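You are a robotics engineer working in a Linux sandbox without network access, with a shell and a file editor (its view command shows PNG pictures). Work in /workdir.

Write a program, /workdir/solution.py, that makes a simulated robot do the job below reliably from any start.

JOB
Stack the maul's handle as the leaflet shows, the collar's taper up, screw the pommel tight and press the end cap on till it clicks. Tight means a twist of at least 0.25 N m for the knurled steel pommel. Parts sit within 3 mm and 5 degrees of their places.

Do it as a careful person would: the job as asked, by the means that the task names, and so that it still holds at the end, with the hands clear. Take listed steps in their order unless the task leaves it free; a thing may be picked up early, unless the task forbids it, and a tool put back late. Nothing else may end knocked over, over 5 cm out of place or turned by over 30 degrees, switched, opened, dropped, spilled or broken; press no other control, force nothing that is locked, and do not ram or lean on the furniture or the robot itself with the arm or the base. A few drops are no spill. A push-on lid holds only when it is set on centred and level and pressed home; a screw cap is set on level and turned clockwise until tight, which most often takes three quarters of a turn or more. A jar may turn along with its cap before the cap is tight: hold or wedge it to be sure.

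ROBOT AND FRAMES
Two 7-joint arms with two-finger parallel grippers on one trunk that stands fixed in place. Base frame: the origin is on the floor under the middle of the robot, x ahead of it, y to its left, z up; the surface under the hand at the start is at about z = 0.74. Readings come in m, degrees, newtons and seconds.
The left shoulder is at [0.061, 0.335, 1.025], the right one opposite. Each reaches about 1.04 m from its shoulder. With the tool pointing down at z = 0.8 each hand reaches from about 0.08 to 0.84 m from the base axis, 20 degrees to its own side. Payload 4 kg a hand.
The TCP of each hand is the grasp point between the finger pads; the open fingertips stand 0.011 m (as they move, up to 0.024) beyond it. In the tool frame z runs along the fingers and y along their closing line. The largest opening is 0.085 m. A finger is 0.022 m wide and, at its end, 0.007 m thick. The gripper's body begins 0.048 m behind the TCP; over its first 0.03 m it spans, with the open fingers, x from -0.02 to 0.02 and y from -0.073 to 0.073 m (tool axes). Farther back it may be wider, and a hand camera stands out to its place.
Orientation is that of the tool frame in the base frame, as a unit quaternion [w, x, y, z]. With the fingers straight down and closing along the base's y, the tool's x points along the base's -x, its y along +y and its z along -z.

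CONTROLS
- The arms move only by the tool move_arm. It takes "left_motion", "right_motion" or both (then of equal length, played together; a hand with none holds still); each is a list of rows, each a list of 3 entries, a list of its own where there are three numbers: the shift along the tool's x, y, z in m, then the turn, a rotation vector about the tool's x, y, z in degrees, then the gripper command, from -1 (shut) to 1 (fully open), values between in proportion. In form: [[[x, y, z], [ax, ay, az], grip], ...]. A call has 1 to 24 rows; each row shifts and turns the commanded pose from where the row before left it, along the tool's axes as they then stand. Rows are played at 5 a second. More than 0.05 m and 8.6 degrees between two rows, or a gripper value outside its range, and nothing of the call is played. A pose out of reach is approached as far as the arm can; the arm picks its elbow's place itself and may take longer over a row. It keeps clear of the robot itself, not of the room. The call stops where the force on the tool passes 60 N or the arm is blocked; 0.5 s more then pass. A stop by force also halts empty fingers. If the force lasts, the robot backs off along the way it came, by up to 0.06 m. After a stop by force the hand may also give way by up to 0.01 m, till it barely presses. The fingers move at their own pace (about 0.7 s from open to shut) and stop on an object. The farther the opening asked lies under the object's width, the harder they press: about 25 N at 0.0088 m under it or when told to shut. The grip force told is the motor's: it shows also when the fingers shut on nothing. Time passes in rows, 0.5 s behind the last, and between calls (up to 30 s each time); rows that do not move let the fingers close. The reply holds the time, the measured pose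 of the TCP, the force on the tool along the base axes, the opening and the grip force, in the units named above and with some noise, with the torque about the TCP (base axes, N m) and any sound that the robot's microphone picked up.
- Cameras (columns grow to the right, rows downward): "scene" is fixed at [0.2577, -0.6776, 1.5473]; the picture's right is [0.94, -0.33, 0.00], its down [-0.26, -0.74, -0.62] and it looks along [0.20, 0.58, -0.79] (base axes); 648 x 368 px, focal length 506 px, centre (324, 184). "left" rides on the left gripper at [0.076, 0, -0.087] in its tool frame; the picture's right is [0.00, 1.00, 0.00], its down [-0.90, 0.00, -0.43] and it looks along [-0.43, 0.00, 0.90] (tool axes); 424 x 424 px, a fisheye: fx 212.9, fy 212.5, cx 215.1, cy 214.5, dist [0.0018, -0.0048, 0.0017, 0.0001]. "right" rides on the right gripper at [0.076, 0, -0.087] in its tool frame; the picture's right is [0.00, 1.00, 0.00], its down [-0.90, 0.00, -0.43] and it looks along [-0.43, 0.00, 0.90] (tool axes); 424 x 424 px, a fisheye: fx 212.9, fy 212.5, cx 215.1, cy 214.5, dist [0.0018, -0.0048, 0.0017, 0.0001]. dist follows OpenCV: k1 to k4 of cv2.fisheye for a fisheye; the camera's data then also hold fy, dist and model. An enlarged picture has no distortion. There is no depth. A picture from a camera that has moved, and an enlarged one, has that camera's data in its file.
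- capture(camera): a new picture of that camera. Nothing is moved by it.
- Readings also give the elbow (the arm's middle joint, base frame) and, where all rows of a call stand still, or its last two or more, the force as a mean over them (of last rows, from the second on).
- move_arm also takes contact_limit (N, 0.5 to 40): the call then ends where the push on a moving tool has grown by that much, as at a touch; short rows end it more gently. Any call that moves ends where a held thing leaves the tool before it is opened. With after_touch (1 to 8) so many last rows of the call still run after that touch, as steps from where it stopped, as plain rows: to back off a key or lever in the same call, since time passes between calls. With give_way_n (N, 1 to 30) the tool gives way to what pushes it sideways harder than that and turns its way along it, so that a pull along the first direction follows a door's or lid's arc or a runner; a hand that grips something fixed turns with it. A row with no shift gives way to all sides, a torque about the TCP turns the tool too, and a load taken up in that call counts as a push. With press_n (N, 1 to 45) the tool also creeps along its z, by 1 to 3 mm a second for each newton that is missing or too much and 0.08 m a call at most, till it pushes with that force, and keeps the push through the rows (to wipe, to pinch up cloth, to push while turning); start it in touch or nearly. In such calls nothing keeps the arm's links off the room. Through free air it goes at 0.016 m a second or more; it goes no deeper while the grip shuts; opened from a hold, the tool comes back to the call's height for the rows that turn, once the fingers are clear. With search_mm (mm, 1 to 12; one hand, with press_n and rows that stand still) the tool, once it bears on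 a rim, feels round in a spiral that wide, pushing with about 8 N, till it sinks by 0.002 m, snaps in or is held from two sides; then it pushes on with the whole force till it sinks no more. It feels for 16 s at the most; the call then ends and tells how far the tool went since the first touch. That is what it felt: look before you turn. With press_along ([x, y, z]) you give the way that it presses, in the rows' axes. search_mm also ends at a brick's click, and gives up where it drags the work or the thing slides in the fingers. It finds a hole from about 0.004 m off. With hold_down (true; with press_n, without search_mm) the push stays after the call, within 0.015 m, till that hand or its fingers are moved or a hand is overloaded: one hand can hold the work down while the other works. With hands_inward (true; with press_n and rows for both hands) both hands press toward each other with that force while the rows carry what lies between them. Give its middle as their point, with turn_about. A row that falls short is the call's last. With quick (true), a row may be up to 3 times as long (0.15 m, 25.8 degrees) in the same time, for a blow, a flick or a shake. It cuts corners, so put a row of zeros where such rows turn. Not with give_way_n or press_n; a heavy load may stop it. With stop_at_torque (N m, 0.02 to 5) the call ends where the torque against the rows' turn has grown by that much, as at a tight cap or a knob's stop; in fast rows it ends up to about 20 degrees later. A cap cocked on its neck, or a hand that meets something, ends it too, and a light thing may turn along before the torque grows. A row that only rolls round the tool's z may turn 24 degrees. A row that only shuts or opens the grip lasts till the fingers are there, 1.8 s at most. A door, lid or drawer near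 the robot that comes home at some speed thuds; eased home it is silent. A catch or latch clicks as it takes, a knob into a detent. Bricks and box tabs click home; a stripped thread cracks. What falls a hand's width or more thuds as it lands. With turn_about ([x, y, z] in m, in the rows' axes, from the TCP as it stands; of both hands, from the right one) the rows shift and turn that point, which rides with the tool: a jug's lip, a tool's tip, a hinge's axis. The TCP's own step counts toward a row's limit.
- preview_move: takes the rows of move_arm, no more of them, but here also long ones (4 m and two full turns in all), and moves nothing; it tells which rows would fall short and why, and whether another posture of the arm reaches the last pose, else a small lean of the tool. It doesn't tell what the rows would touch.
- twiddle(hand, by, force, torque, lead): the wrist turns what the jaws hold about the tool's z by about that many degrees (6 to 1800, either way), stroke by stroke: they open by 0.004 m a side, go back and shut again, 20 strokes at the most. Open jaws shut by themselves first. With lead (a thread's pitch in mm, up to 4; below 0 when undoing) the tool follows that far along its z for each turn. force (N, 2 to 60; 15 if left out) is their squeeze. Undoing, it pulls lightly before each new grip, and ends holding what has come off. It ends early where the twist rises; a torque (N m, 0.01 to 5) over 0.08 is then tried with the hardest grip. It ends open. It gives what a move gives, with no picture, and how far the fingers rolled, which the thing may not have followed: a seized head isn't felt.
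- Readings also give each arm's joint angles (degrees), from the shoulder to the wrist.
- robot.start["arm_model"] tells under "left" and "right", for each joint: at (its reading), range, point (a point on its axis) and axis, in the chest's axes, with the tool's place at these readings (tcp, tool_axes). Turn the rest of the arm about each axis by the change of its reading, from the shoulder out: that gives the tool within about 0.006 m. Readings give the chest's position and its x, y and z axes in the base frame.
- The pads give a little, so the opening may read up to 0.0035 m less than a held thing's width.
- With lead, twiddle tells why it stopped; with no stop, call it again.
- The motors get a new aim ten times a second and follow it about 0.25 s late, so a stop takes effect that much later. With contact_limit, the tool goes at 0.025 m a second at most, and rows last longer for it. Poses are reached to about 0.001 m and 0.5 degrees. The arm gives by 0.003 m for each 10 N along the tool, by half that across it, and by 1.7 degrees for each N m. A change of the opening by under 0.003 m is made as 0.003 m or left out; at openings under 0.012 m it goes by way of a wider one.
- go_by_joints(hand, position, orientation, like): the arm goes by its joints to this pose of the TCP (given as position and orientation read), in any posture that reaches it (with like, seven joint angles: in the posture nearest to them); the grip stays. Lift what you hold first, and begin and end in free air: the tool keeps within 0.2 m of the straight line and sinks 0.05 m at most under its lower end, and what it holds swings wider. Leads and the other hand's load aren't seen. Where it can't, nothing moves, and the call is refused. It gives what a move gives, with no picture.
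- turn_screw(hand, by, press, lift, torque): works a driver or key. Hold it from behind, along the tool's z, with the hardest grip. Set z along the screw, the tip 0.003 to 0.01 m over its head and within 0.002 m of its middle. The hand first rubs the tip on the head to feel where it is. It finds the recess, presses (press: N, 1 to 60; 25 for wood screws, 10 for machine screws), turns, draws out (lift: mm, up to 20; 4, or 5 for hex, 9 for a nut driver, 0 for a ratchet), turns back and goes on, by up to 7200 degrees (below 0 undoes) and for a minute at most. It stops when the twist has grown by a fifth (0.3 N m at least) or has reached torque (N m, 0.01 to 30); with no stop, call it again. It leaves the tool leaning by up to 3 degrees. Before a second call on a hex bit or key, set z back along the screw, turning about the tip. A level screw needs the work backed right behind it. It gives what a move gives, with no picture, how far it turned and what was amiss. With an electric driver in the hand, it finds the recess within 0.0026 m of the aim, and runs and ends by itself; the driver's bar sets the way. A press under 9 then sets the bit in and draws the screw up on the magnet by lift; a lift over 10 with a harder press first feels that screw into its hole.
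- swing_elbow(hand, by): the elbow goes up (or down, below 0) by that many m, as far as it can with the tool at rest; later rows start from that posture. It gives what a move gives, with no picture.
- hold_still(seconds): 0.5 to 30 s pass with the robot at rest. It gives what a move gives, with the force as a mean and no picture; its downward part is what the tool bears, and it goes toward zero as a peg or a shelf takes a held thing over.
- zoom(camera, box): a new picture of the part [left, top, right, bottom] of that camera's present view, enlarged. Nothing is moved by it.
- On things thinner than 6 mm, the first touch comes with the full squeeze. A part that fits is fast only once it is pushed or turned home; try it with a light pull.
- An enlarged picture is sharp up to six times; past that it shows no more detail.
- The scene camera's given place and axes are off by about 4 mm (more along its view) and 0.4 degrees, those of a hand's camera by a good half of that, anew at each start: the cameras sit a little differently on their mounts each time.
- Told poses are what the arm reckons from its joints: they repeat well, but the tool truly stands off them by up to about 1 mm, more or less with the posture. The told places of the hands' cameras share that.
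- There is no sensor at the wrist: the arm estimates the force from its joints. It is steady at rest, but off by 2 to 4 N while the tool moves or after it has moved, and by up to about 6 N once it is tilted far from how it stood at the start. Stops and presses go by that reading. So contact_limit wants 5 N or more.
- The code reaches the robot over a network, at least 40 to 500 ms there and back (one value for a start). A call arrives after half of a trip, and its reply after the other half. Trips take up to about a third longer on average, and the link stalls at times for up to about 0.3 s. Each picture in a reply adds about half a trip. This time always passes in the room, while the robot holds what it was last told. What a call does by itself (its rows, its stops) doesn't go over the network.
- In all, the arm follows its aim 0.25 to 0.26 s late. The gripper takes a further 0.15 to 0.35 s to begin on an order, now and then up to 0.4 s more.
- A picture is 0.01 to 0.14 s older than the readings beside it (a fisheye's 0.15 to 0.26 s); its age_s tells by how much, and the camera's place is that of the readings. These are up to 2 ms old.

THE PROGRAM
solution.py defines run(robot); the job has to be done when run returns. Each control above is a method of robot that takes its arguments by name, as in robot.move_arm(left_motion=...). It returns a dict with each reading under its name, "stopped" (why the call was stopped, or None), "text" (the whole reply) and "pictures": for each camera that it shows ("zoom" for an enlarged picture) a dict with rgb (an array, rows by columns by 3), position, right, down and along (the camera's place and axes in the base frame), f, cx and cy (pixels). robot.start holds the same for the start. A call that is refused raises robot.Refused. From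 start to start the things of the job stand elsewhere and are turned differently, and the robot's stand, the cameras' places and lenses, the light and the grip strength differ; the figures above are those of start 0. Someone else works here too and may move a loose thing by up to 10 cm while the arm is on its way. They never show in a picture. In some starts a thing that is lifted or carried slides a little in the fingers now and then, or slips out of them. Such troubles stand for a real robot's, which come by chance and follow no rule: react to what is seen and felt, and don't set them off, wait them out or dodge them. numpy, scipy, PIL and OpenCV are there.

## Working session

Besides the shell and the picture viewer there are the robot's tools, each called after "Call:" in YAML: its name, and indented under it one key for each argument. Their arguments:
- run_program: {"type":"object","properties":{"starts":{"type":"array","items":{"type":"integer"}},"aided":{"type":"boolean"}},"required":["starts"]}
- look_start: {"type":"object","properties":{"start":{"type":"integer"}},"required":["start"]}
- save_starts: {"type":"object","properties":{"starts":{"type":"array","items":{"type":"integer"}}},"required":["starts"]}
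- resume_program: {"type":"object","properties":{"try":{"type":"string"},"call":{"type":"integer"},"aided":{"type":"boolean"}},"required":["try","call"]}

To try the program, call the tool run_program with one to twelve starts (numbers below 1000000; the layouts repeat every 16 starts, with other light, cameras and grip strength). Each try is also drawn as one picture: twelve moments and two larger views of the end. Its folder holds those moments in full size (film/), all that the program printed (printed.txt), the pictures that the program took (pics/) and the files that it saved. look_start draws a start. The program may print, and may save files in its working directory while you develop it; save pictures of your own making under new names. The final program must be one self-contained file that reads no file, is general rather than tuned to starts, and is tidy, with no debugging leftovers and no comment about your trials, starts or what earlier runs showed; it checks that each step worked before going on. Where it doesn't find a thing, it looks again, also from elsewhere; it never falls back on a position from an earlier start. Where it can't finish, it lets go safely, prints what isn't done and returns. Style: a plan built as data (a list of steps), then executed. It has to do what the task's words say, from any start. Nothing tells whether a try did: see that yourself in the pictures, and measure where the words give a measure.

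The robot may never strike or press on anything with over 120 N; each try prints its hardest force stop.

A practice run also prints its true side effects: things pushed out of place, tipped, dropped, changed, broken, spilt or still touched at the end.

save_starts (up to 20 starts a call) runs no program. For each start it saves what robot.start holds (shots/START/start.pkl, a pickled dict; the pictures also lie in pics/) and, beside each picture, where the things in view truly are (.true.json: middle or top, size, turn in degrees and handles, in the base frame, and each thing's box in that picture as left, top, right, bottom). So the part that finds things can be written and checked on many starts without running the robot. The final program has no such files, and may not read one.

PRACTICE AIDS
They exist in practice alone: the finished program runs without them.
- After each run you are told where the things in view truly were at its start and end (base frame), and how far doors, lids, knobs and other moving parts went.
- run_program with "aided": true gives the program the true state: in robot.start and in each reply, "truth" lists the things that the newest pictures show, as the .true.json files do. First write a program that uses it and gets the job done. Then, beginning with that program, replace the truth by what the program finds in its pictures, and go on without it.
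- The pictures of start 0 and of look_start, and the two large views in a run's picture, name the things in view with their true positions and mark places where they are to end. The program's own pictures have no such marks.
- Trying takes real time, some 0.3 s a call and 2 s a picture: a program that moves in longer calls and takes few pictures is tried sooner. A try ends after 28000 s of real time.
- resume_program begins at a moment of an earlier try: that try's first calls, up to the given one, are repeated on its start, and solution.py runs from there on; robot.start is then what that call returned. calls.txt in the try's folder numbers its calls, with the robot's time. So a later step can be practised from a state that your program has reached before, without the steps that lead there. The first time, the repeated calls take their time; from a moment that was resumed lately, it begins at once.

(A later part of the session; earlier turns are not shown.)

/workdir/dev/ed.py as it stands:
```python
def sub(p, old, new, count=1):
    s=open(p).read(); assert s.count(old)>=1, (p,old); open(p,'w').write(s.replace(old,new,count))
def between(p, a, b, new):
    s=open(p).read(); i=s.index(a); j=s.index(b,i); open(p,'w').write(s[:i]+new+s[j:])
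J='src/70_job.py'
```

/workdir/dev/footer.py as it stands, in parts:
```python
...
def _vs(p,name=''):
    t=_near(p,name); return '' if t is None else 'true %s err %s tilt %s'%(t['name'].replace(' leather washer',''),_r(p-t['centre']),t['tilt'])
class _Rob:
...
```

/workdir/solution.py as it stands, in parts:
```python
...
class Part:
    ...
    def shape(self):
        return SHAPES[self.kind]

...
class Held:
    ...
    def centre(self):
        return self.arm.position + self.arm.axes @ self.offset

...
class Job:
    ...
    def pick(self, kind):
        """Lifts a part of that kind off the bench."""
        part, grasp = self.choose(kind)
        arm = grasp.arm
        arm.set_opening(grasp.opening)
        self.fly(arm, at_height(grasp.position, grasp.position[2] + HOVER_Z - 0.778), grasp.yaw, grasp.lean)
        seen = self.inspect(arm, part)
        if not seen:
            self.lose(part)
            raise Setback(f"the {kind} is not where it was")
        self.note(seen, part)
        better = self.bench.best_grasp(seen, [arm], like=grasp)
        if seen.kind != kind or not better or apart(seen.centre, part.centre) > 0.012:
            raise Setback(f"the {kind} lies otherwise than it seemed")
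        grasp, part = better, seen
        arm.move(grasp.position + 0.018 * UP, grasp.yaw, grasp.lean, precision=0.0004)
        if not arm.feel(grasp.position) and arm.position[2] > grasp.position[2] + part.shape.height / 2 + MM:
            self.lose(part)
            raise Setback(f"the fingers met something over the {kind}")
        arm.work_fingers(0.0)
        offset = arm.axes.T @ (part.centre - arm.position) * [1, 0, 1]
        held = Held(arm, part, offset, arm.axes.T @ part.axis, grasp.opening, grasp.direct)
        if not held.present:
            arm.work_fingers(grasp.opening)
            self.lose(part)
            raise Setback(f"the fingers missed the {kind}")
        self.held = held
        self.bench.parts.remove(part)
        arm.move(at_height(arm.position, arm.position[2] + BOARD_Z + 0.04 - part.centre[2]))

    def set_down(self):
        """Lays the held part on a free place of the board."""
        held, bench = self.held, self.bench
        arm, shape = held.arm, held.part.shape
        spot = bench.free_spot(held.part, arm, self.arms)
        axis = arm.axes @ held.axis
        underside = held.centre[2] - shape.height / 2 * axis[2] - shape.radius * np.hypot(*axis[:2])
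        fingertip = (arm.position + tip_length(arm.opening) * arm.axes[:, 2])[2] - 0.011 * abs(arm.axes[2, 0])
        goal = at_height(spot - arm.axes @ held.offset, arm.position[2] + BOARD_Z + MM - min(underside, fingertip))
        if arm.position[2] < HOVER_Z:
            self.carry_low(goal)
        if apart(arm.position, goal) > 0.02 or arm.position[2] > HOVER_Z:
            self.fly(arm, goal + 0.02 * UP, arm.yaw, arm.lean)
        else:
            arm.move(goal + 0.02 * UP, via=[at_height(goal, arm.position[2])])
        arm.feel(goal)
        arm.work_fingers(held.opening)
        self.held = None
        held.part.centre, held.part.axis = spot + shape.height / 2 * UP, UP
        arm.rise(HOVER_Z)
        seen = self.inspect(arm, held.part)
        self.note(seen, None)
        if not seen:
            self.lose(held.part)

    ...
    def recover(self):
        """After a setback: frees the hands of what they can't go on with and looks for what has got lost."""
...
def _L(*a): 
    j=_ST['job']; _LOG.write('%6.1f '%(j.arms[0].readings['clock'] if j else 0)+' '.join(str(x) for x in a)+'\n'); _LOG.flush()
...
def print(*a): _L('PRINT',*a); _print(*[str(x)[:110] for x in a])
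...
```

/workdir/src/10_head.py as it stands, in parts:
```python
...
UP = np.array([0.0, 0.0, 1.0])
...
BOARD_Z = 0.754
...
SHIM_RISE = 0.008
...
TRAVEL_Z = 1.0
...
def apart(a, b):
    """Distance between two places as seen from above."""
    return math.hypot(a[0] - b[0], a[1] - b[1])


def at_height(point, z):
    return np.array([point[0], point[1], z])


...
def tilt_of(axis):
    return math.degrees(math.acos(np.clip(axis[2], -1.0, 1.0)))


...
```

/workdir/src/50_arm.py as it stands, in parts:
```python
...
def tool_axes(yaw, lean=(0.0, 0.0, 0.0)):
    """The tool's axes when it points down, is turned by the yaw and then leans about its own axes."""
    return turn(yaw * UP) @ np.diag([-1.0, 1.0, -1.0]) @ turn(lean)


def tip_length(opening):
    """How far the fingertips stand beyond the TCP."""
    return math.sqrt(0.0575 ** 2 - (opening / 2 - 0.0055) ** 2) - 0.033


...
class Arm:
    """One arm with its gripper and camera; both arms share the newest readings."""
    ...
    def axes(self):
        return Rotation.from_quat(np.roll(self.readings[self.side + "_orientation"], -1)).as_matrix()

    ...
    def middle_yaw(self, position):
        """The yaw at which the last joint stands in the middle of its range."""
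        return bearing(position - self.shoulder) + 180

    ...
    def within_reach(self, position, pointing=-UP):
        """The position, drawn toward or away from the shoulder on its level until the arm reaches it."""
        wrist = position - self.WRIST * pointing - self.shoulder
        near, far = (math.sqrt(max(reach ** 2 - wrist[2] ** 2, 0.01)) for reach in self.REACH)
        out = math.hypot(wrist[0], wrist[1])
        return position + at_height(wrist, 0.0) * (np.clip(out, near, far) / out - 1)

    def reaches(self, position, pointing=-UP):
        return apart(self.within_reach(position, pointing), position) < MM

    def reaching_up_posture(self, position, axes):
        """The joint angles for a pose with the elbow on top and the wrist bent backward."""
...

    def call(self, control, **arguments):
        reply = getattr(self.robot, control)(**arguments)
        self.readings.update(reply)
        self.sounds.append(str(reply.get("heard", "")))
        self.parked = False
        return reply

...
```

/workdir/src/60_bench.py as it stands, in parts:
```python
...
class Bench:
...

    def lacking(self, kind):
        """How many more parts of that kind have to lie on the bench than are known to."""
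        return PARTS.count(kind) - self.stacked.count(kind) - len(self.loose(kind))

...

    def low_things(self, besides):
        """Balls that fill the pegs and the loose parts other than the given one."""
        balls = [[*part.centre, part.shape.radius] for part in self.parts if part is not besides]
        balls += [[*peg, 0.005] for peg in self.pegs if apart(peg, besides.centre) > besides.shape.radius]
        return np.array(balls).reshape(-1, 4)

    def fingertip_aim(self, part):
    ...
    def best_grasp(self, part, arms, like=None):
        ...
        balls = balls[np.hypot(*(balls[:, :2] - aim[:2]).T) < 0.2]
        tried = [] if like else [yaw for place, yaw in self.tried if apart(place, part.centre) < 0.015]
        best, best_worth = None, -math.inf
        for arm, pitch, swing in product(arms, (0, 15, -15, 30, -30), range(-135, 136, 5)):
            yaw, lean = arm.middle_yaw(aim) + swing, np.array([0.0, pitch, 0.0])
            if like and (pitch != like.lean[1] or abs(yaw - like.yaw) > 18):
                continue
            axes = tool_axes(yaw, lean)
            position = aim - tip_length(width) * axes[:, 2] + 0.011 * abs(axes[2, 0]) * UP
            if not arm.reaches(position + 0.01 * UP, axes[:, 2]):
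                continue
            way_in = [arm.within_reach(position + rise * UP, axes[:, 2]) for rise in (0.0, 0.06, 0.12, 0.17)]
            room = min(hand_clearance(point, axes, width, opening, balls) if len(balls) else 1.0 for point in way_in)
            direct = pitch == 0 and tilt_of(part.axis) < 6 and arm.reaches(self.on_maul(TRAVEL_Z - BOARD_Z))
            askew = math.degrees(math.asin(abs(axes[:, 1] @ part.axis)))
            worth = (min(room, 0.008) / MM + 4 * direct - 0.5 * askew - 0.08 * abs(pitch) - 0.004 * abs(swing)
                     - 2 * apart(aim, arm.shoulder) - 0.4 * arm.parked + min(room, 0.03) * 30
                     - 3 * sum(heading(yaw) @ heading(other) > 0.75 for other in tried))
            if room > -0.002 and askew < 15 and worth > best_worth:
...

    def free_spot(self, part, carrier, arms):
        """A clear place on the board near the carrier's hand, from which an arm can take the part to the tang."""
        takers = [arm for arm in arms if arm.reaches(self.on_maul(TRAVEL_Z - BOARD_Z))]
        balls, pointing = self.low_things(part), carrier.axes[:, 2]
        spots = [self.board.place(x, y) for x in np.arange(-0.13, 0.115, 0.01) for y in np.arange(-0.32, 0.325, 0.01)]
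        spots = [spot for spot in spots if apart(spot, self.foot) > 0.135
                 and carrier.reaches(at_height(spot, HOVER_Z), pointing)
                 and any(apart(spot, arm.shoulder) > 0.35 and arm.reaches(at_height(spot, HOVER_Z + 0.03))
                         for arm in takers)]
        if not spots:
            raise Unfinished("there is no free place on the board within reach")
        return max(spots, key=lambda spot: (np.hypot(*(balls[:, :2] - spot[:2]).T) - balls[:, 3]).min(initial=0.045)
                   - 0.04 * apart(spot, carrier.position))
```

```bash
cd /workdir && sed -i "s/_r(p-t\['centre'\]),t\['tilt'\])/_r(p-t['centre']),t.get('tilt'))/" dev/footer.py; grep -A45 "DROP tang" runs/031_start46/log.txt | cut -c1-170; cat dev/base.py | head -60
```

```text
 229.2 DROP tang [0.5098 0.0675 1.0188]
 229.2    move_arm left None thud z 1.019 F [0.5, 1.7, 0.7] o 0.0605
 232.9 PRINT stack part 4 (shim): dropped on purpose tang
 237.6   #52 id ('shim', 0, {'cream': 0.32, 'collar': 0.29, 'shim': 0.65})  [478.0, 13.0] true brass shim err [-0.1, -0.5, 0.4] tilt 180
 237.6   #53 id None  [481.0, 166.0] true brass end cap err [93.4, 28.4, 3.0] tilt 0
 237.6   #54 id None  [292.0, -51.0] true cream err [-36.6, 60.4, 9.0] tilt 35
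 237.6   #55 id None  [293.0, 87.0] true brass end cap err [-94.6, -50.6, 3.0] tilt 0
 237.6   #56 id None small [481.0, 170.0] true brass end cap err [93.4, 32.4, 3.0] tilt 0
 237.6   choose shim [477.9, 13.5, 755.4] left 72 -15.0 False
 243.1   #57 id ('shim', 0, {'cream': 0.32, 'collar': 0.58, 'shim': 1.05})  [477.0, 11.0] true brass shim err [-0.3, -1.4, 0.2] tilt 180
 253.7   #59 id ('shim', 0, {'pommel': 0.13, 'cream': 0.31, 'collar': 0.26, 'shim': 0.64})  [482.0, 12.0] true brass shim err [-0.6, -0.1, 0.4] tilt 180
 253.7   #60 id None small [537.0, 144.0] true brass collar err [26.7, 74.6, -69.0] tilt 0
 253.7 PRINT stack part 4 (shim): the fingers missed the shim
 253.7   choose shim [481.4, 12.9, 755.4] left 208 15.0 False
 261.6   #61 id ('shim', 0, {'pommel': 0.13, 'cream': 0.31, 'collar': 0.53, 'shim': 1.23})  [482.0, 13.0] true brass shim err [-0.1, 0.1, 1.1] tilt 180
 275.7   #63 id ('shim', 0, {'cream': 0.3, 'collar': 0.32, 'shim': 0.64})  [485.0, 9.0] true brass shim err [-0.9, -0.3, 0.4] tilt 180
 275.7   #64 id None small [533.0, 143.0] true brass collar err [22.9, 74.1, -69.0] tilt 0
 275.7 PRINT stack part 4 (shim): the fingers missed the shim
 275.7   choose shim [485.1, 9.7, 755.4] left 28 -15.0 False
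 281.6   #65 id ('shim', 0, {'cream': 0.3, 'collar': 0.57, 'shim': 1.09})  [484.0, 8.0] true brass shim err [-1.3, -1.2, 0.8] tilt 180
 293.5   #67 id ('shim', 0, {'cream': 0.31, 'collar': 0.27, 'shim': 0.64})  [487.0, 9.0] true brass shim err [-0.5, -0.6, 0.4] tilt 180
 293.5 PRINT stack part 4 (shim): the fingers missed the shim
 293.5   choose shim [486.5, 9.4, 755.4] left 73 -15.0 False
 297.8   #68 id ('shim', 0, {'cream': 0.31, 'collar': 0.55, 'shim': 1.05})  [485.0, 7.0] true brass shim err [-0.2, -1.2, 0.8] tilt 180
 308.5   #70 id ('shim', 0, {'cream': 0.31, 'collar': 0.25, 'shim': 0.64})  [494.0, 7.0] true brass shim err [-0.3, -0.4, 0.4] tilt 180
 308.5   #71 id None small [529.0, 146.0] true brass collar err [18.8, 76.8, -69.0] tilt 0
 308.5 PRINT stack part 4 (shim): the fingers missed the shim
 308.5   choose shim [493.7, 7.6, 755.4] left 118 -15.0 False
 313.4   #72 id ('shim', 0, {'cream': 0.31, 'collar': 0.53, 'shim': 1.05})  [494.0, 6.0] true brass shim err [0.2, -1.3, 0.3] tilt 180
 324.6   #74 id ('shim', 0, {'cream': 0.32, 'collar': 0.26, 'shim': 0.64})  [494.0, 7.0] true brass shim err [-0.7, -0.7, 0.4] tilt 180
 324.6 PRINT stack part 4 (shim): the fingers missed the shim
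 324.6   choose shim [494.3, 8.3, 755.4] right 298 15.0 False
 333.1   #75 id ('shim', 0, {'cream': 0.32, 'collar': 0.26, 'shim': 1.17})  [495.0, 9.0] true brass shim err [-0.0, -0.3, 0.8] tilt 180
 344.1   #77 id ('shim', 0, {'collar': 0.32, 'shim': 0.62})  [497.0, 12.0] true brass shim err [0.5, -0.3, 0.6] tilt 180
 344.1   #78 id None  [289.0, -40.0] true cream err [-40.0, 70.7, 9.0] tilt 35
 344.1   #79 id ('black', 24, {'black': 0.13})  [292.0, 96.0] true brass end cap err [-104.0, -41.2, -11.4] tilt 0
 344.1 PRINT stack part 4 (shim): the fingers missed the shim
 344.1   choose shim [497.5, 10.7, 755.6] right 223 15.0 False
 350.0   #80 id ('shim', 0, {'collar': 0.53, 'shim': 1.16})  [497.0, 12.0] true brass shim err [0.4, 0.4, 0.8] tilt 180
 361.5   #82 id ('shim', 0, {'collar': 0.32, 'shim': 0.62})  [498.0, 12.0] true brass shim err [-0.2, -0.4, 0.5] tilt 180
 361.5   #83 id ('black', 0, {'black': 0.48})  [670.0, -116.0] true black err [-0.3, -0.1, 0.5] tilt 0
 361.5   #84 id None  [290.0, 95.0] true brass end cap err [-97.6, -42.6, 3.0] tilt 0
 361.5   #85 id None  [290.0, -39.0] true cream err [-38.6, 72.4, 9.0] tilt 35
 361.5 PRINT stack part 4 (shim): the fingers missed the shim
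 361.5 PRINT Stopped at 'stack part 4 (shim)': 8 tries failed
 361.5 PRINT Not done: stack part 4 (shim); stack part 5 (orange); stack part 6 (cream); stack part 7 (orange); stack part 8 (cream); stack part 9 (shim); stack part 10 (
import numpy as np, cv2, pickle, math
from scipy.spatial.transform import Rotation as Rot
DOWN=np.diag([-1.,1.,-1.])
def qmat(q): return Rot.from_quat([q[1],q[2],q[3],q[0]]).as_matrix()
def rz(a): return Rot.from_euler('z',a,degrees=True).as_matrix()
def ry(a): return Rot.from_euler('y',a,degrees=True).as_matrix()
def rx(a): return Rot.from_euler('x',a,degrees=True).as_matrix()
class B:
    def __init__(s,robot):
        s.r=robot; s.last=robot.start; s.grip={'left':1.,'right':1.}; s.n=0; s.log=[]
    def pose(s,h): return np.array(s.last[h+'_position']),qmat(s.last[h+'_orientation'])
    def call(s,name,**k):
        r=getattr(s.r,name)(**k)
        if 'left_position' in r: s.last=r
        return r
    def rows(s,h,p,R,step=0.045,ang=8.):
        p0,R0=s.pose(h)
        if R is None: R=R0
        rv=Rot.from_matrix(R0.T@R).as_rotvec(degrees=True)
        n=max(1,int(math.ceil(max(np.linalg.norm(p-p0)/step,np.linalg.norm(rv)/ang))))
        out=[]
        for i in range(n):
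            Ri=R0@Rot.from_rotvec(rv*i/n,degrees=True).as_matrix()
            out.append([(Ri.T@(p-p0)/n).tolist(),(rv/n).tolist(),s.grip[h]])
        return out
    def go(s,h,p,R=None,step=0.045,ang=8.,**k):
        rows=s.rows(h,np.array(p,float),R,step,ang)
        for i in range(0,len(rows),24):
            r=s.call('move_arm',**{h+'_motion':rows[i:i+24]},**k)
            if r['stopped']: print('STOP',r['stopped']); break
        return r
    def setgrip(s,h,g):
        s.grip[h]=g
        return s.call('move_arm',**{h+'_motion':[[[0,0,0],[0,0,0],g]]})
    def show(s,h,tag=''):
        l=s.last
        print(tag,h,'t',l['clock'],'p',l[h+'_position'],'q',l[h+'_orientation'],'F',l[h+'_ft_force'],'M',l[h+'_moment'],'open',l[h+'_opening'],l[h+'_finger_force'],l['stopped'])
    def truth(s,name):
        return [t for t in s.r.start['truth'] if name in t['name']]
def proj(pic,P):
    d=np.array(P)-pic['position']; x,y,z=d@pic['right'],d@pic['down'],d@pic['along']
    if pic.get('model')=='fisheye':
        r=math.hypot(x,y); th=math.atan2(r,z)
        return pic['cx']+pic['f']*th*x/r, pic['cy']+pic['fy']*th*y/r
    return pic['cx']+pic['f']*x/z, pic['cy']+pic['f']*y/z
def zoom_at(b,h,P,half):
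    p,R=b.pose(h)
    pic=dict(position=p+R@[0.076,0,-0.087],right=R@[0,1,0],down=R@[-0.9024,0,-0.4309],along=R@[-0.4309,0,0.9024],model='fisheye',f=212.9,fy=212.5,cx=215.1,cy=214.5)
    u,v=proj(pic,P)
    return b.r.zoom(camera=h,box=[int(u-half),int(v-half),int(u-half)+2*half,int(v-half)+2*half])['pictures']['zoom']
SH={'left':np.array([0.061,0.335,1.025]),'right':np.array([0.061,-0.335,1.025])}
def azim(h,p): return math.degrees(math.atan2(p[1]-SH[h][1],p[0]-SH[h][0]))
def ori(yaw,pitch=0): return rz(yaw)@DOWN@ry(pitch)
def quat(R):
    q=Rot.from_matrix(R).as_quat(); return [q[3],q[0],q[1],q[2]]
def tipz(o): return 0.011+math.sqrt(0.0575**2-(0.037-(0.085-o)/2)**2)-0.044
def gcmd(o): return float(np.clip(o/0.085*2-1,-1,1))
def yaw_now(b,h):
    p,R=b.pose(h); y=math.degrees(math.atan2(-R[0,1],R[1,1])); c=azim(h,p)+180
    return c+(y-c+180)%360-180
```

```bash
cd /workdir && cat > /tmp/e6.py <<'EOF'
exec(open('dev/ed.py').read())
B='src/60_bench.py'
sub(B,'''            position = aim - tip_length(width) * axes[:, 2] + 0.011 * abs(axes[2, 0]) * UP
''','''            # A leaning fingertip grips with its lower corner.
            corner = axes @ [-0.007 * np.sign(pitch), 0.0, tip_length(width)]
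            position = aim - corner + 0.004 * abs(axes[2, 0]) * UP
''')
EOF
python /tmp/e6.py; python - <<'EOF'
import sys; sys.path.insert(0,'/workdir')
exec(open('/workdir/src/10_head.py').read()); exec(open('/workdir/src/50_arm.py').read())
print(tool_axes(30,[0,15,0])[:,0])
EOF
cat > dev/stress3.py <<'EOF'

# ---- dev only: fault injection: parts laid on the bare board, leaned grasps
_DO={'stack part 4 (shim)':0,'stack part 9 (shim)':15,'stack part 2 (black)':30,'stack part 1 (collar)':15,'set the pommel on':30,'set the cap on':15,'stack part 3 (red)':15}
_c2=carry_out
def carry_out(job,step):
    if step.name in _DO:
        _ST['job']=job; _L('PRE',step.name); kind=step.arguments[0] if step.arguments else step.name.split()[2]
        for lean in ([0,_DO[step.name]] if kind=='shim' else [_DO[step.name]]):
            _ST['lean']=lean
            try: job.pick(kind); job.set_down()
            except Setback as e: print('PRE',kind,lean,e); job.recover()
        _ST['lean']=0
    return _c2(job,step)
_hc=hand_clearance
def hand_clearance(position,axes,*a):
    if _ST.get('lean') and _ST['job'].held is None and abs(tilt_of(-axes[:,2])-_ST['lean'])>3: return -1
    return _hc(position,axes,*a)
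EOF
./build.sh dev; cat dev/stress3.py >> solution.py
```

```text
[-0.8365163  -0.48296291  0.25881905]
1567 solution.py
```

Call:
run_program:
  starts: [47,49]
  aided: true

```text
start 47: the program ran to its end; ended at 824 s after 449 calls; force stops 0; side effects: none; picture: runs/032_start47/film.png
truly, at the start (base frame, m): maul head middle [0.481, -0.046, 0.851], turned 8.0 degrees; brass collar middle [0.393, -0.338, 0.76], turned -107.0 degrees; black leather washer middle [0.579, 0.29, 0.758], turned -115.0 degrees; red leather washer middle [0.295, 0.034, 0.758], turned 94.0 degrees; brass shim middle [0.413, -0.252, 0.763], turned -90.0 degrees; orange leather washer middle [0.581, -0.16, 0.759], turned 107.0 degrees; cream leather washer middle [0.32, -0.079, 0.759], turned 30.0 degrees; orange leather washer middle [0.505, -0.236, 0.759], turned -7.0 degrees; cream leather washer middle [0.402, 0.25, 0.759], turned 167.0 degrees; brass shim middle [0.416, 0.118, 0.763], turned -90.0 degrees; red leather washer middle [0.414, 0.061, 0.758], turned 130.0 degrees; black leather washer middle [0.509, 0.091, 0.758], turned -8.0 degrees; knurled steel pommel middle [0.348, 0.038, 0.76], turned 73.0 degrees; brass end cap middle [0.351, 0.094, 0.76], turned 150.0 degrees; maul board middle [0.445, -0.022, 0.753], turned -90.0 degrees
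truly, at the end (base frame, m): maul head middle [0.482, -0.046, 0.851], turned 8.0 degrees; brass collar middle [0.482, -0.046, 0.832], turned -115.0 degrees; black leather washer middle [0.483, -0.046, 0.92], turned -115.0 degrees; red leather washer middle [0.482, -0.046, 0.852], turned 96.0 degrees; brass shim middle [0.483, -0.046, 0.905], turned -94.0 degrees; orange leather washer middle [0.482, -0.046, 0.865], turned 75.0 degrees; cream leather washer middle [0.482, -0.046, 0.876], turned 31.0 degrees; orange leather washer middle [0.482, -0.046, 0.887], turned -7.0 degrees; cream leather washer middle [0.482, -0.046, 0.898], turned 166.0 degrees; brass shim middle [0.482, -0.046, 0.858], turned -88.0 degrees; red leather washer middle [0.483, -0.046, 0.911], turned 131.0 degrees; black leather washer middle [0.482, -0.046, 0.843], turned -8.0 degrees; knurled steel pommel middle [0.482, -0.046, 0.931], turned 21.0 degrees; brass end cap middle [0.482, -0.046, 0.946], turned 151.0 degrees; yellow duster middle [0.612, 0.509, 0.763], its own corners [[0.721, 0.535, 0.742], [0.627, 0.519, 0.74], [0.535, 0.418, 0.741], [0.632, 0.538, 0.802]], 20% lying open
PRE collar 15 the collar is not where it was
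PRE black 30 the left arm fell short
The maul is assembled.

start 49: the program ran to its end; ended at 888 s after 484 calls; force stops 0; side effects: none; picture: runs/032_start49/film.png
truly, at the start (base frame, m): maul head middle [0.399, -0.207, 0.851], turned -13.0 degrees; brass collar middle [0.61, -0.376, 0.76], turned -70.0 degrees; black leather washer middle [0.689, 0.187, 0.744], turned 97.0 degrees; red leather washer middle [0.44, -0.065, 0.758], turned 170.0 degrees; brass shim middle [0.485, -0.322, 0.763], turned -88.0 degrees; orange leather washer middle [0.675, -0.125, 0.759], turned -110.0 degrees; cream leather washer middle [0.508, -0.185, 0.759], turned 90.0 degrees; orange leather washer middle [0.407, -0.33, 0.759], turned -76.0 degrees; cream leather washer middle [0.441, 0.136, 0.759], turned 17.0 degrees; brass shim middle [0.475, 0.047, 0.763], turned -88.0 degrees; red leather washer middle [0.379, 0.121, 0.758], turned -29.0 degrees; black leather washer middle [0.611, -0.267, 0.758], turned -151.0 degrees; knurled steel pommel middle [0.366, 0.036, 0.76], turned 94.0 degrees; brass end cap middle [0.37, -0.09, 0.76], turned -28.0 degrees; maul board middle [0.509, -0.092, 0.753], turned -88.0 degrees; maul leaflet middle [0.82, -0.195, 0.873], turned -88.0 degrees
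truly, at the end (base frame, m): maul head middle [0.399, -0.206, 0.851], turned -12.0 degrees; brass collar middle [0.4, -0.206, 0.832], turned -72.0 degrees; black leather washer middle [0.4, -0.206, 0.92], turned 92.0 degrees; red leather washer middle [0.399, -0.206, 0.852], turned 168.0 degrees; brass shim middle [0.399, -0.206, 0.858], turned -89.0 degrees; orange leather washer middle [0.399, -0.207, 0.887], turned -112.0 degrees; cream leather washer middle [0.399, -0.206, 0.876], turned 89.0 degrees; orange leather washer middle [0.399, -0.206, 0.865], turned -70.0 degrees; cream leather washer middle [0.399, -0.206, 0.898], turned 18.0 degrees; brass shim middle [0.4, -0.206, 0.905], turned -92.0 degrees; red leather washer middle [0.4, -0.206, 0.911], turned -28.0 degrees; black leather washer middle [0.399, -0.206, 0.843], turned -145.0 degrees; knurled steel pommel middle [0.399, -0.206, 0.931], turned -5.0 degrees; brass end cap middle [0.399, -0.206, 0.946], turned -31.0 degrees; yellow duster middle [0.662, 0.459, 0.763], its own corners [[0.771, 0.485, 0.742], [0.677, 0.469, 0.74], [0.585, 0.368, 0.741], [0.682, 0.488, 0.802]], 20% lying open
stack part 3 (red): the red is not where it was
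The maul is assembled.
```

```bash
cd /workdir && for r in runs/032_*; do echo == $r; grep -E "PRE|choose (shim|cap|pommel|collar)|picked (shim|cap|pommel|collar)|twiddle|SHORT|go_by" $r/log.txt | cut -c1-175; done; grep -B6 -A3 "fell short" runs/032_start47/log.txt | cut -c1-200
```

```text
== runs/032_start47
   0.0    go_by_joints left None  z 1.1003 F [0.3, -2.4, -1.0] o 0.0852 [-1.1, 6.8, -6.6, 89.2, 0.8, 84.0, 54.6] 
   5.4    go_by_joints right None  z 1.0997 F [-1.4, 0.7, -0.5] o 0.0852 [-1.7, 7.0, -7.1, 89.1, 0.8, 84.0, 54.5] 
  87.0 PRE stack part 1 (collar)
  87.0   choose collar [390.8, -336.3, 760.7] right 230 15.0 False
  96.5 PRINT PRE collar 15 the collar is not where it was
  96.5   choose collar [332.4, -301.1, 760.9] right 177 0.0 True
 111.0   picked collar 0.042 [-0.3, 0.0, 17.9]
 127.2 PRE stack part 2 (black)
 131.0   posture left [33.4, 53.1, 12.5, 37.8, -2.8, 117.0, 14.9] elbow [0.3452, 0.1488, 1.2761] at [0.5119, 0.0987, 1.0004] pick/fly/move/glide SHORT
 134.4 PRINT PRE black 30 the left arm fell short
 134.4   posture left [33.3, 53.1, 12.5, 37.2, -2.8, 117.7, 15.0] elbow [0.345, 0.1499, 1.2771] at [0.5117, 0.0993, 1.0045] pick/fly/unwind/glide SHORT
 135.4   posture left [33.0, 50.6, 12.5, 39.2, -2.2, 117.4, 15.6] elbow [0.3361, 0.157, 1.291] at [0.5079, 0.1083, 1.0201] pick/fly/unwind/glide SHORT
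 138.0    go_by_joints left None  z 1.0997 F [-0.8, 0.0, -0.5] o 0.0424 [4.1, 6.7, -0.4, 89.4, 0.0, 84.0, 55.3] 
 166.1 PRE stack part 3 (red)
 211.9 PRE stack part 4 (shim)
 211.9   choose shim [415.4, 118.2, 763.4] left 149 0.0 True
 222.4   picked shim 0.0328 [0.5, 0.0, 19.4]
 227.9   choose shim [415.2, 118.1, 763.3] left 194 0.0 True
 239.6   picked shim 0.0328 [-0.1, -0.0, 19.0]
 245.2   choose shim [415.6, 118.6, 763.6] left 104 0.0 True
 258.8   picked shim 0.0328 [0.7, -0.0, 19.2]
 390.8 PRE stack part 9 (shim)
 390.8   choose shim [411.6, -250.2, 763.4] right 194 0.0 True
 406.9   picked shim 0.032 [-0.4, -0.0, 19.3]
 412.4   choose shim [412.4, -250.0, 763.9] right 149 15.0 False
 425.3   picked shim 0.032 [-5.5, -0.0, 19.9]
 430.8   choose shim [412.2, -250.9, 763.5] right 238 0.0 True
 445.0   picked shim 0.0316 [0.0, -0.0, 18.9]
 522.5 PRE set the pommel on
 522.5   choose pommel [348.1, 37.5, 760.7] left 104 -30.0 False
 538.1   picked pommel 0.0368 [5.5, -0.0, 20.2]
 543.6   choose pommel [354.1, 28.9, 760.4] left 149 0.0 True
 557.7   picked pommel 0.0368 [0.2, -0.0, 18.4]
 571.9    go_by_joints left None  z 1.0597 F [0.8, -0.8, 0.2] o 0.0852 [-1.4, 30.0, -0.3, 107.8, 103.1, -77.2, -43.5] 
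 599.4    twiddle right None  z 0.9539 F [-0.4, 0.2, -0.9] o 0.0544 [55.3, 33.9, 36.0, 82.4, -20.4, 70.1, -142.7] 720.0
 656.7    twiddle right None  z 0.952 F [-1.0, 1.1, -0.6] o 0.0544 [53.6, 33.5, 33.1, 82.5, -19.0, 69.4, -143.9] 720.0
 714.7    twiddle right the twist at the wrist rose to the torque asked for  z 0.9521 F [0.7, 1.1, 0.3] o 0.0544 [22.7, 33.0, -18.7, 80.9, 11.0, 68.0, 40.4] 27.0
 731.7    twiddle right the twist at the wrist rose to the torque asked for  z 0.9518 F [-0.5, -0.1, -0.2] o 0.0544 [29.2, 31.8, -7.7, 81.4, 4.3, 67.1, -0.2] 10.0
 755.0    go_by_joints left None  z 1.1001 F [1.0, -2.6, -0.9] o 0.0852 [2.6, 6.7, -2.3, 89.4, 0.3, 83.9, 55.0] 
 770.2 PRE set the cap on
 770.2   choose cap [351.6, 93.4, 760.7] right 236 15.0 False
 780.4   picked cap 0.018 [-6.0, 0.0, 19.9]
 785.8   choose cap [354.1, 100.5, 761.2] left 141 0.0 True
 802.4   picked cap 0.018 [-0.3, -0.0, 19.2]
== runs/032_start49
   0.0    go_by_joints left None  z 1.1005 F [0.7, -0.7, -0.3] o 0.0853 [3.7, 6.7, -0.9, 89.3, 0.0, 84.0, 55.6] 
   4.7    go_by_joints right None  z 1.1001 F [-0.4, -1.5, 0.0] o 0.0853 [-0.7, 7.0, -6.1, 89.1, 0.8, 84.1, 54.7] 
  95.0 PRE stack part 1 (collar)
  95.0   choose collar [609.5, -375.8, 760.5] right 216 -15.0 False
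 108.5   picked collar 0.0405 [6.8, -0.0, 18.8]
 113.9   choose collar [605.4, -378.4, 760.6] right 115 0.0 True
 129.5   picked collar 0.0415 [0.1, 0.0, 16.6]
 145.6 PRE stack part 2 (black)
 200.4 PRE stack part 3 (red)
 256.8 PRE stack part 4 (shim)
 256.8   choose shim [484.8, -322.1, 763.4] right 182 0.0 True
 268.0   picked shim 0.0326 [-0.2, 0.0, 18.9]
 273.6   choose shim [484.4, -321.9, 764.1] right 137 0.0 True
 286.4   picked shim 0.0326 [0.5, -0.0, 18.7]
 292.2   choose shim [484.7, -322.4, 764.0] right 227 0.0 True
 305.7   picked shim 0.0326 [0.3, 0.0, 18.8]
 429.2 PRE stack part 9 (shim)
 429.2   choose shim [474.5, 48.6, 755.9] right 223 0.0 True
 442.3   picked shim 0.032 [-0.3, -0.0, 18.5]
 448.4   choose shim [474.2, 47.5, 763.8] right 268 15.0 False
 463.0   picked shim 0.032 [-5.8, -0.0, 20.2]
 468.8   choose shim [474.5, 46.9, 763.6] right 178 0.0 True
 483.8   picked shim 0.032 [0.6, 0.0, 19.4]
 584.2 PRE set the pommel on
 584.2   choose pommel [365.0, 35.9, 760.6] left 135 -30.0 False
 597.5   picked pommel 0.0364 [5.7, -0.0, 20.7]
 603.0   choose pommel [374.5, 35.0, 759.9] left 181 0.0 True
 618.3   picked pommel 0.036 [0.4, 0.0, 18.1]
 635.3    go_by_joints left None  z 1.0597 F [-0.1, -0.5, 5.2] o 0.0853 [19.4, 31.6, -2.5, 105.1, 95.5, -68.5, -46.0] 
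 662.2    twiddle right None  z 0.9532 F [-0.1, -1.4, 0.6] o 0.0544 [68.4, 19.8, 62.9, 111.6, -20.1, 59.9, -135.9] 720.0
 723.7    twiddle right None  z 0.9511 F [0.8, -1.3, -1.3] o 0.0544 [63.5, 19.9, 58.9, 110.7, -20.7, 61.3, -134.5] 720.0
 783.8    twiddle right the twist at the wrist rose to the torque asked for  z 0.9516 F [-0.1, -2.0, -1.3] o 0.0544 [47.8, 14.1, 33.1, 111.2, -7.8, 56.5, -62.1] 71.0
 803.2    twiddle right the twist at the wrist rose to the torque asked for  z 0.9519 F [-0.4, 0.1, -0.9] o 0.0544 [31.5, 12.6, 14.7, 111.4, -4.6, 55.3, 25.6] 1.0
 823.9    go_by_joints left None  z 1.1001 F [2.3, -0.8, -0.7] o 0.0853 [2.6, 6.6, -2.2, 89.4, 0.2, 83.8, 55.3] 
 837.5 PRE set the cap on
 837.5   choose cap [370.5, -90.9, 760.6] right 218 15.0 False
 850.1   picked cap 0.0167 [-5.2, 0.0, 19.5]
 856.5   choose cap [376.9, -65.2, 761.3] right 251 0.0 True
 869.3   picked cap 0.0177 [-0.7, 0.0, 18.2]
 123.7   #38 maul 0.44 tilt 0.2 [480.0, -44.9, 851.0] true maul head err [-1.0, 1.1, 0.0] tilt 0
 127.2   #39 maul 0.64 tilt 0.2 [479.7, -45.0, 850.2] true maul head err [-1.3, 1.0, -0.8] tilt 0
 127.2   #39 shown collar True 0.67 0.1 [-0.2, -0.3] true brass collar err [-1.0, 1.8, 0.5] tilt 0
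 127.2 PRE stack part 2 (black)
 127.2   choose black [509.3, 91.1, 758.3] left 141 -30.0 False
 131.0   posture left [33.4, 53.1, 12.5, 37.8, -2.8, 117.0, 14.9] elbow [0.3452, 0.1488, 1.2761] at [0.5119, 0.0987, 1.0004] pick/fly/move/glide SHORT
 134.4 PRINT PRE black 30 the left arm fell short
 134.4 STEP stack part 2 (black)
 134.4   choose black [509.3, 91.1, 758.3] left 96 0.0 True
 134.4   posture left [33.3, 53.1, 12.5, 37.2, -2.8, 117.7, 15.0] elbow [0.345, 0.1499, 1.2771] at [0.5117, 0.0993, 1.0045] pick/fly/unwind/glide SHORT
```

```bash
cd /workdir && cat > /tmp/e7.py <<'EOF'
exec(open('dev/ed.py').read())
B='src/60_bench.py'; A='src/50_arm.py'
sub(B,'''            if not arm.reaches(position + 0.01 * UP, axes[:, 2]):
''','''            if not arm.reaches(position + 0.01 * UP, axes[:, 2]) or pitch and not arm.can_travel(position, axes):
''')
sub(A,'''    def call(self, control''','''    def can_travel(self, position, axes):
        """Whether the wrist bends far enough to keep these axes at the travelling height above the position."""
        above = self.within_reach(at_height(position, TRAVEL_Z), axes[:, 2])
        return self.reaching_up_posture(above, axes)[5] > -114

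    def call(self, control''')
sub(B,'''    def low_things(self, besides):
        """Balls that fill the pegs and the loose parts other than the given one."""
        balls = [[*part.centre, part.shape.radius] for part in self.parts if part is not besides]
        balls += [[*peg, 0.005] for peg in self.pegs if apart(peg, besides.centre) > besides.shape.radius]
        return np.array(balls).reshape(-1, 4)
''','''    def low_things(self, besides=None):
        """Balls that fill the pegs and the loose parts, apart from the given part and what lies under it."""
        balls = [[*part.centre, part.shape.radius] for part in self.parts if part is not besides]
        balls += [[*peg, 0.005] for peg in self.pegs if not besides or apart(peg, besides.centre) > besides.shape.radius]
        return np.array(balls).reshape(-1, 4)
''')
sub(B,'def free_spot(self, part, carrier, arms):','def free_spot(self, carrier, arms):')
sub(B,'self.low_things(part), carrier.axes','self.low_things(), carrier.axes')
sub(B,"from which an arm can take the part to the tang.","from which an arm can take a part to the tang.")
sub(J,'bench.free_spot(held.part, arm, self.arms)','bench.free_spot(arm, self.arms)')
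sub(J,'''        self.bench.parts.remove(part)
''','''        self.bench.take(part)
''')
sub(B,'''    def lacking(self, kind):''','''    def take(self, part):
        """Strikes the part off the bench; a shim leaves its rest behind."""
        self.parts.remove(part)
        if part.kind == "shim" and part.centre[2] > BOARD_Z + SHIM_RISE / 2:
            self.pegs.append(part.centre)

    def lacking(self, kind):''')
EOF
python /tmp/e7.py; python - <<'EOF'
exec(open('/workdir/src/10_head.py').read()); exec(open('/workdir/src/50_arm.py').read())
a=Arm.__new__(Arm); a.sign=1; a.shoulder=np.array([0.061,0.335,1.025])
print(np.round(a.reaching_up_posture(np.array([0.5119,0.0987,1.0004]),tool_axes(141,[0,-30,0]))))
for p in ([0.72,0.0,0.78],[0.78,0,0.78]):
  for pitch in (0,-15,-30):
    ax=tool_axes(a.middle_yaw(np.array(p)),[0,pitch,0]); print(p,pitch,a.reaches(np.array(p),ax[:,2]),np.round(a.reaching_up_posture(a.within_reach(at_height(p,1.0),ax[:,2]),ax)))
EOF
sed -i "s/^_DO=.*/_DO={'stack part 4 (shim)':0,'stack part 9 (shim)':15}/" dev/stress3.py; ./build.sh dev; cat dev/stress3.py >> solution.py; ls shots/0/pics 2>/dev/null | head; cat dev/t17.py
```

```text
[  30.   56.    0.   33. -175. -121. -170.]
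[0.72, 0.0, 0.78] 0 False [  27.   55.    0.   27. -180.  -98.  180.]
[0.72, 0.0, 0.78] -15 False [  27.   56.    0.   27. -180. -112. -180.]
[0.72, 0.0, 0.78] -30 False [  27.   59.    0.   27. -180. -124.  180.]
[0.78, 0, 0.78] 0 False [  25.   55.    0.   27. -180.  -98. -180.]
[0.78, 0, 0.78] -15 False [  25.   56.    0.   27. -180. -112.  180.]
[0.78, 0, 0.78] -30 False [  25.   59.    0.   27. -180. -124.  180.]
1578 solution.py
000_left.json
000_left.png
000_left.true.json
000_right.json
000_right.png
000_right.true.json
000_scene.json
000_scene.png
000_scene.true.json
from lib import *
import sys
D=load(sys.argv[1]); idx=[int(a) for a in sys.argv[2:]]
sheet([D[i]['pic']['rgb'] for i in idx],'t17.png',cols=4,size=360,labels=idx)
```

Call:
run_program:
  starts: [50,55]
  aided: true

```text
start 50: the program ran to its end; ended at 737 s after 452 calls; force stops 0; side effects: none; picture: runs/033_start50/film.png
truly, at the start (base frame, m): maul head middle [0.297, -0.147, 0.851], turned -142.0 degrees; brass collar middle [0.538, -0.333, 0.76], turned -70.0 degrees; black leather washer middle [0.553, 0.244, 0.758], turned 171.0 degrees; red leather washer middle [0.268, -0.054, 0.758], turned 65.0 degrees; brass shim middle [0.375, -0.265, 0.763], turned -90.0 degrees; orange leather washer middle [0.537, 0.102, 0.759], turned -105.0 degrees; cream leather washer middle [0.44, -0.14, 0.759], turned -170.0 degrees; orange leather washer middle [0.26, -0.294, 0.759], turned 178.0 degrees; cream leather washer middle [0.425, 0.23, 0.759], turned 65.0 degrees; brass shim middle [0.375, 0.105, 0.763], turned -90.0 degrees; red leather washer middle [0.4, 0.05, 0.758], turned 150.0 degrees; black leather washer middle [0.588, -0.056, 0.751],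 turned -81.0 degrees; knurled steel pommel middle [0.431, 0.144, 0.76], turned -142.0 degrees; brass end cap middle [0.354, 0.041, 0.76], turned 18.0 degrees; maul board middle [0.405, -0.035, 0.753], turned -90.0 degrees; maul leaflet middle [0.747, 0.065, 0.873], turned -93.0 degrees
truly, at the end (base frame, m): maul head middle [0.296, -0.146, 0.851], turned -144.0 degrees; brass collar middle [0.296, -0.146, 0.832], turned -70.0 degrees; black leather washer middle [0.296, -0.146, 0.92], turned 161.0 degrees; red leather washer middle [0.296, -0.145, 0.852], turned 69.0 degrees; brass shim middle [0.296, -0.145, 0.858], turned -92.0 degrees; orange leather washer middle [0.296, -0.145, 0.887], turned -110.0 degrees; cream leather washer middle [0.296, -0.145, 0.876], turned -161.0 degrees; orange leather washer middle [0.296, -0.146, 0.865], turned 178.0 degrees; cream leather washer middle [0.296, -0.146, 0.898], turned 62.0 degrees; brass shim middle [0.296, -0.146, 0.905], turned -93.0 degrees; red leather washer middle [0.296, -0.146, 0.911], turned 152.0 degrees; black leather washer middle [0.296, -0.146, 0.843], turned -66.0 degrees; knurled steel pommel middle [0.296, -0.146, 0.931], turned -177.0 degrees; brass end cap middle [0.296, -0.146, 0.946], turned 27.0 degrees; yellow duster middle [0.562, 0.509, 0.763], its own corners [[0.671, 0.535, 0.742], [0.577, 0.519, 0.74], [0.485, 0.418, 0.741], [0.582, 0.538, 0.802]], 20% lying open
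stack part 4 (shim): the right arm was stopped: stopped in row 1 (right hand): the held thing left the tool; t
stack part 4 (shim): the right arm was stopped: stopped in row 1 (right hand): the held thing left the tool; t
PRE shim 15 the fingers missed the shim
stack part 9 (shim): the fingers missed the shim
set the cap on: the cap doesn't go onto the tang
The maul is assembled.

start 55: the program ran to its end; ended at 732 s after 416 calls; force stops 0; side effects: none; picture: runs/033_start55/film.png
truly, at the start (base frame, m): maul head middle [0.541, 0.026, 0.851], turned 81.0 degrees; brass collar middle [0.445, -0.306, 0.76], turned 119.0 degrees; black leather washer middle [0.617, 0.163, 0.758], turned 164.0 degrees; red leather washer middle [0.438, -0.115, 0.758], turned 36.0 degrees; brass shim middle [0.465, -0.243, 0.763], turned -91.0 degrees; orange leather washer middle [0.614, 0.03, 0.759], turned 162.0 degrees; cream leather washer middle [0.466, 0.022, 0.759], turned -38.0 degrees; orange leather washer middle [0.572, -0.257, 0.759], turned 24.0 degrees; cream leather washer middle [0.412, 0.202, 0.759], turned -148.0 degrees; brass shim middle [0.474, 0.127, 0.763], turned -91.0 degrees; red leather washer middle [0.55, 0.249, 0.758], turned -160.0 degrees; black leather washer middle [0.651, -0.04, 0.758], turned 161.0 degrees; knurled steel pommel middle [0.38, -0.067, 0.76], turned -178.0 degrees; brass end cap middle [0.523, -0.174, 0.76], turned -139.0 degrees; maul board middle [0.501, -0.014, 0.753], turned -91.0 degrees; yellow duster middle [0.662, 0.509, 0.763], its own corners [[0.771, 0.535, 0.742], [0.677, 0.518, 0.74], [0.585, 0.418, 0.741], [0.683, 0.538, 0.802]], 20% lying open
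truly, at the end (base frame, m): maul head middle [0.539, 0.026, 0.851], turned 81.0 degrees; brass collar middle [0.539, 0.026, 0.832], turned 115.0 degrees; black leather washer middle [0.539, 0.026, 0.92], turned 163.0 degrees; red leather washer middle [0.539, 0.026, 0.852], turned 36.0 degrees; brass shim middle [0.539, 0.026, 0.905], turned -84.0 degrees; orange leather washer middle [0.539, 0.026, 0.865], turned 160.0 degrees; cream leather washer middle [0.539, 0.026, 0.876], turned -41.0 degrees; orange leather washer middle [0.54, 0.026, 0.887], turned 24.0 degrees; cream leather washer middle [0.539, 0.026, 0.898], turned -149.0 degrees; brass shim middle [0.539, 0.026, 0.858], turned -85.0 degrees; red leather washer middle [0.539, 0.026, 0.911], turned -165.0 degrees; black leather washer middle [0.539, 0.026, 0.843], turned 175.0 degrees; knurled steel pommel middle [0.539, 0.026, 0.931], turned 137.0 degrees; brass end cap middle [0.539, 0.026, 0.946], turned -141.0 degrees; yellow duster middle [0.662, 0.509, 0.763], its own corners [[0.771, 0.535, 0.742], [0.677, 0.518, 0.74], [0.585, 0.418, 0.741], [0.683, 0.538, 0.802]], 20% lying open
PRE shim 0 the fingers missed the shim
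stack part 6 (cream): the fingers missed the cream
PRE shim 15 the fingers missed the shim
stack part 9 (shim): the right arm was stopped: stopped in row 2 (right hand): the held thing left the tool; t
The maul is assembled.
```

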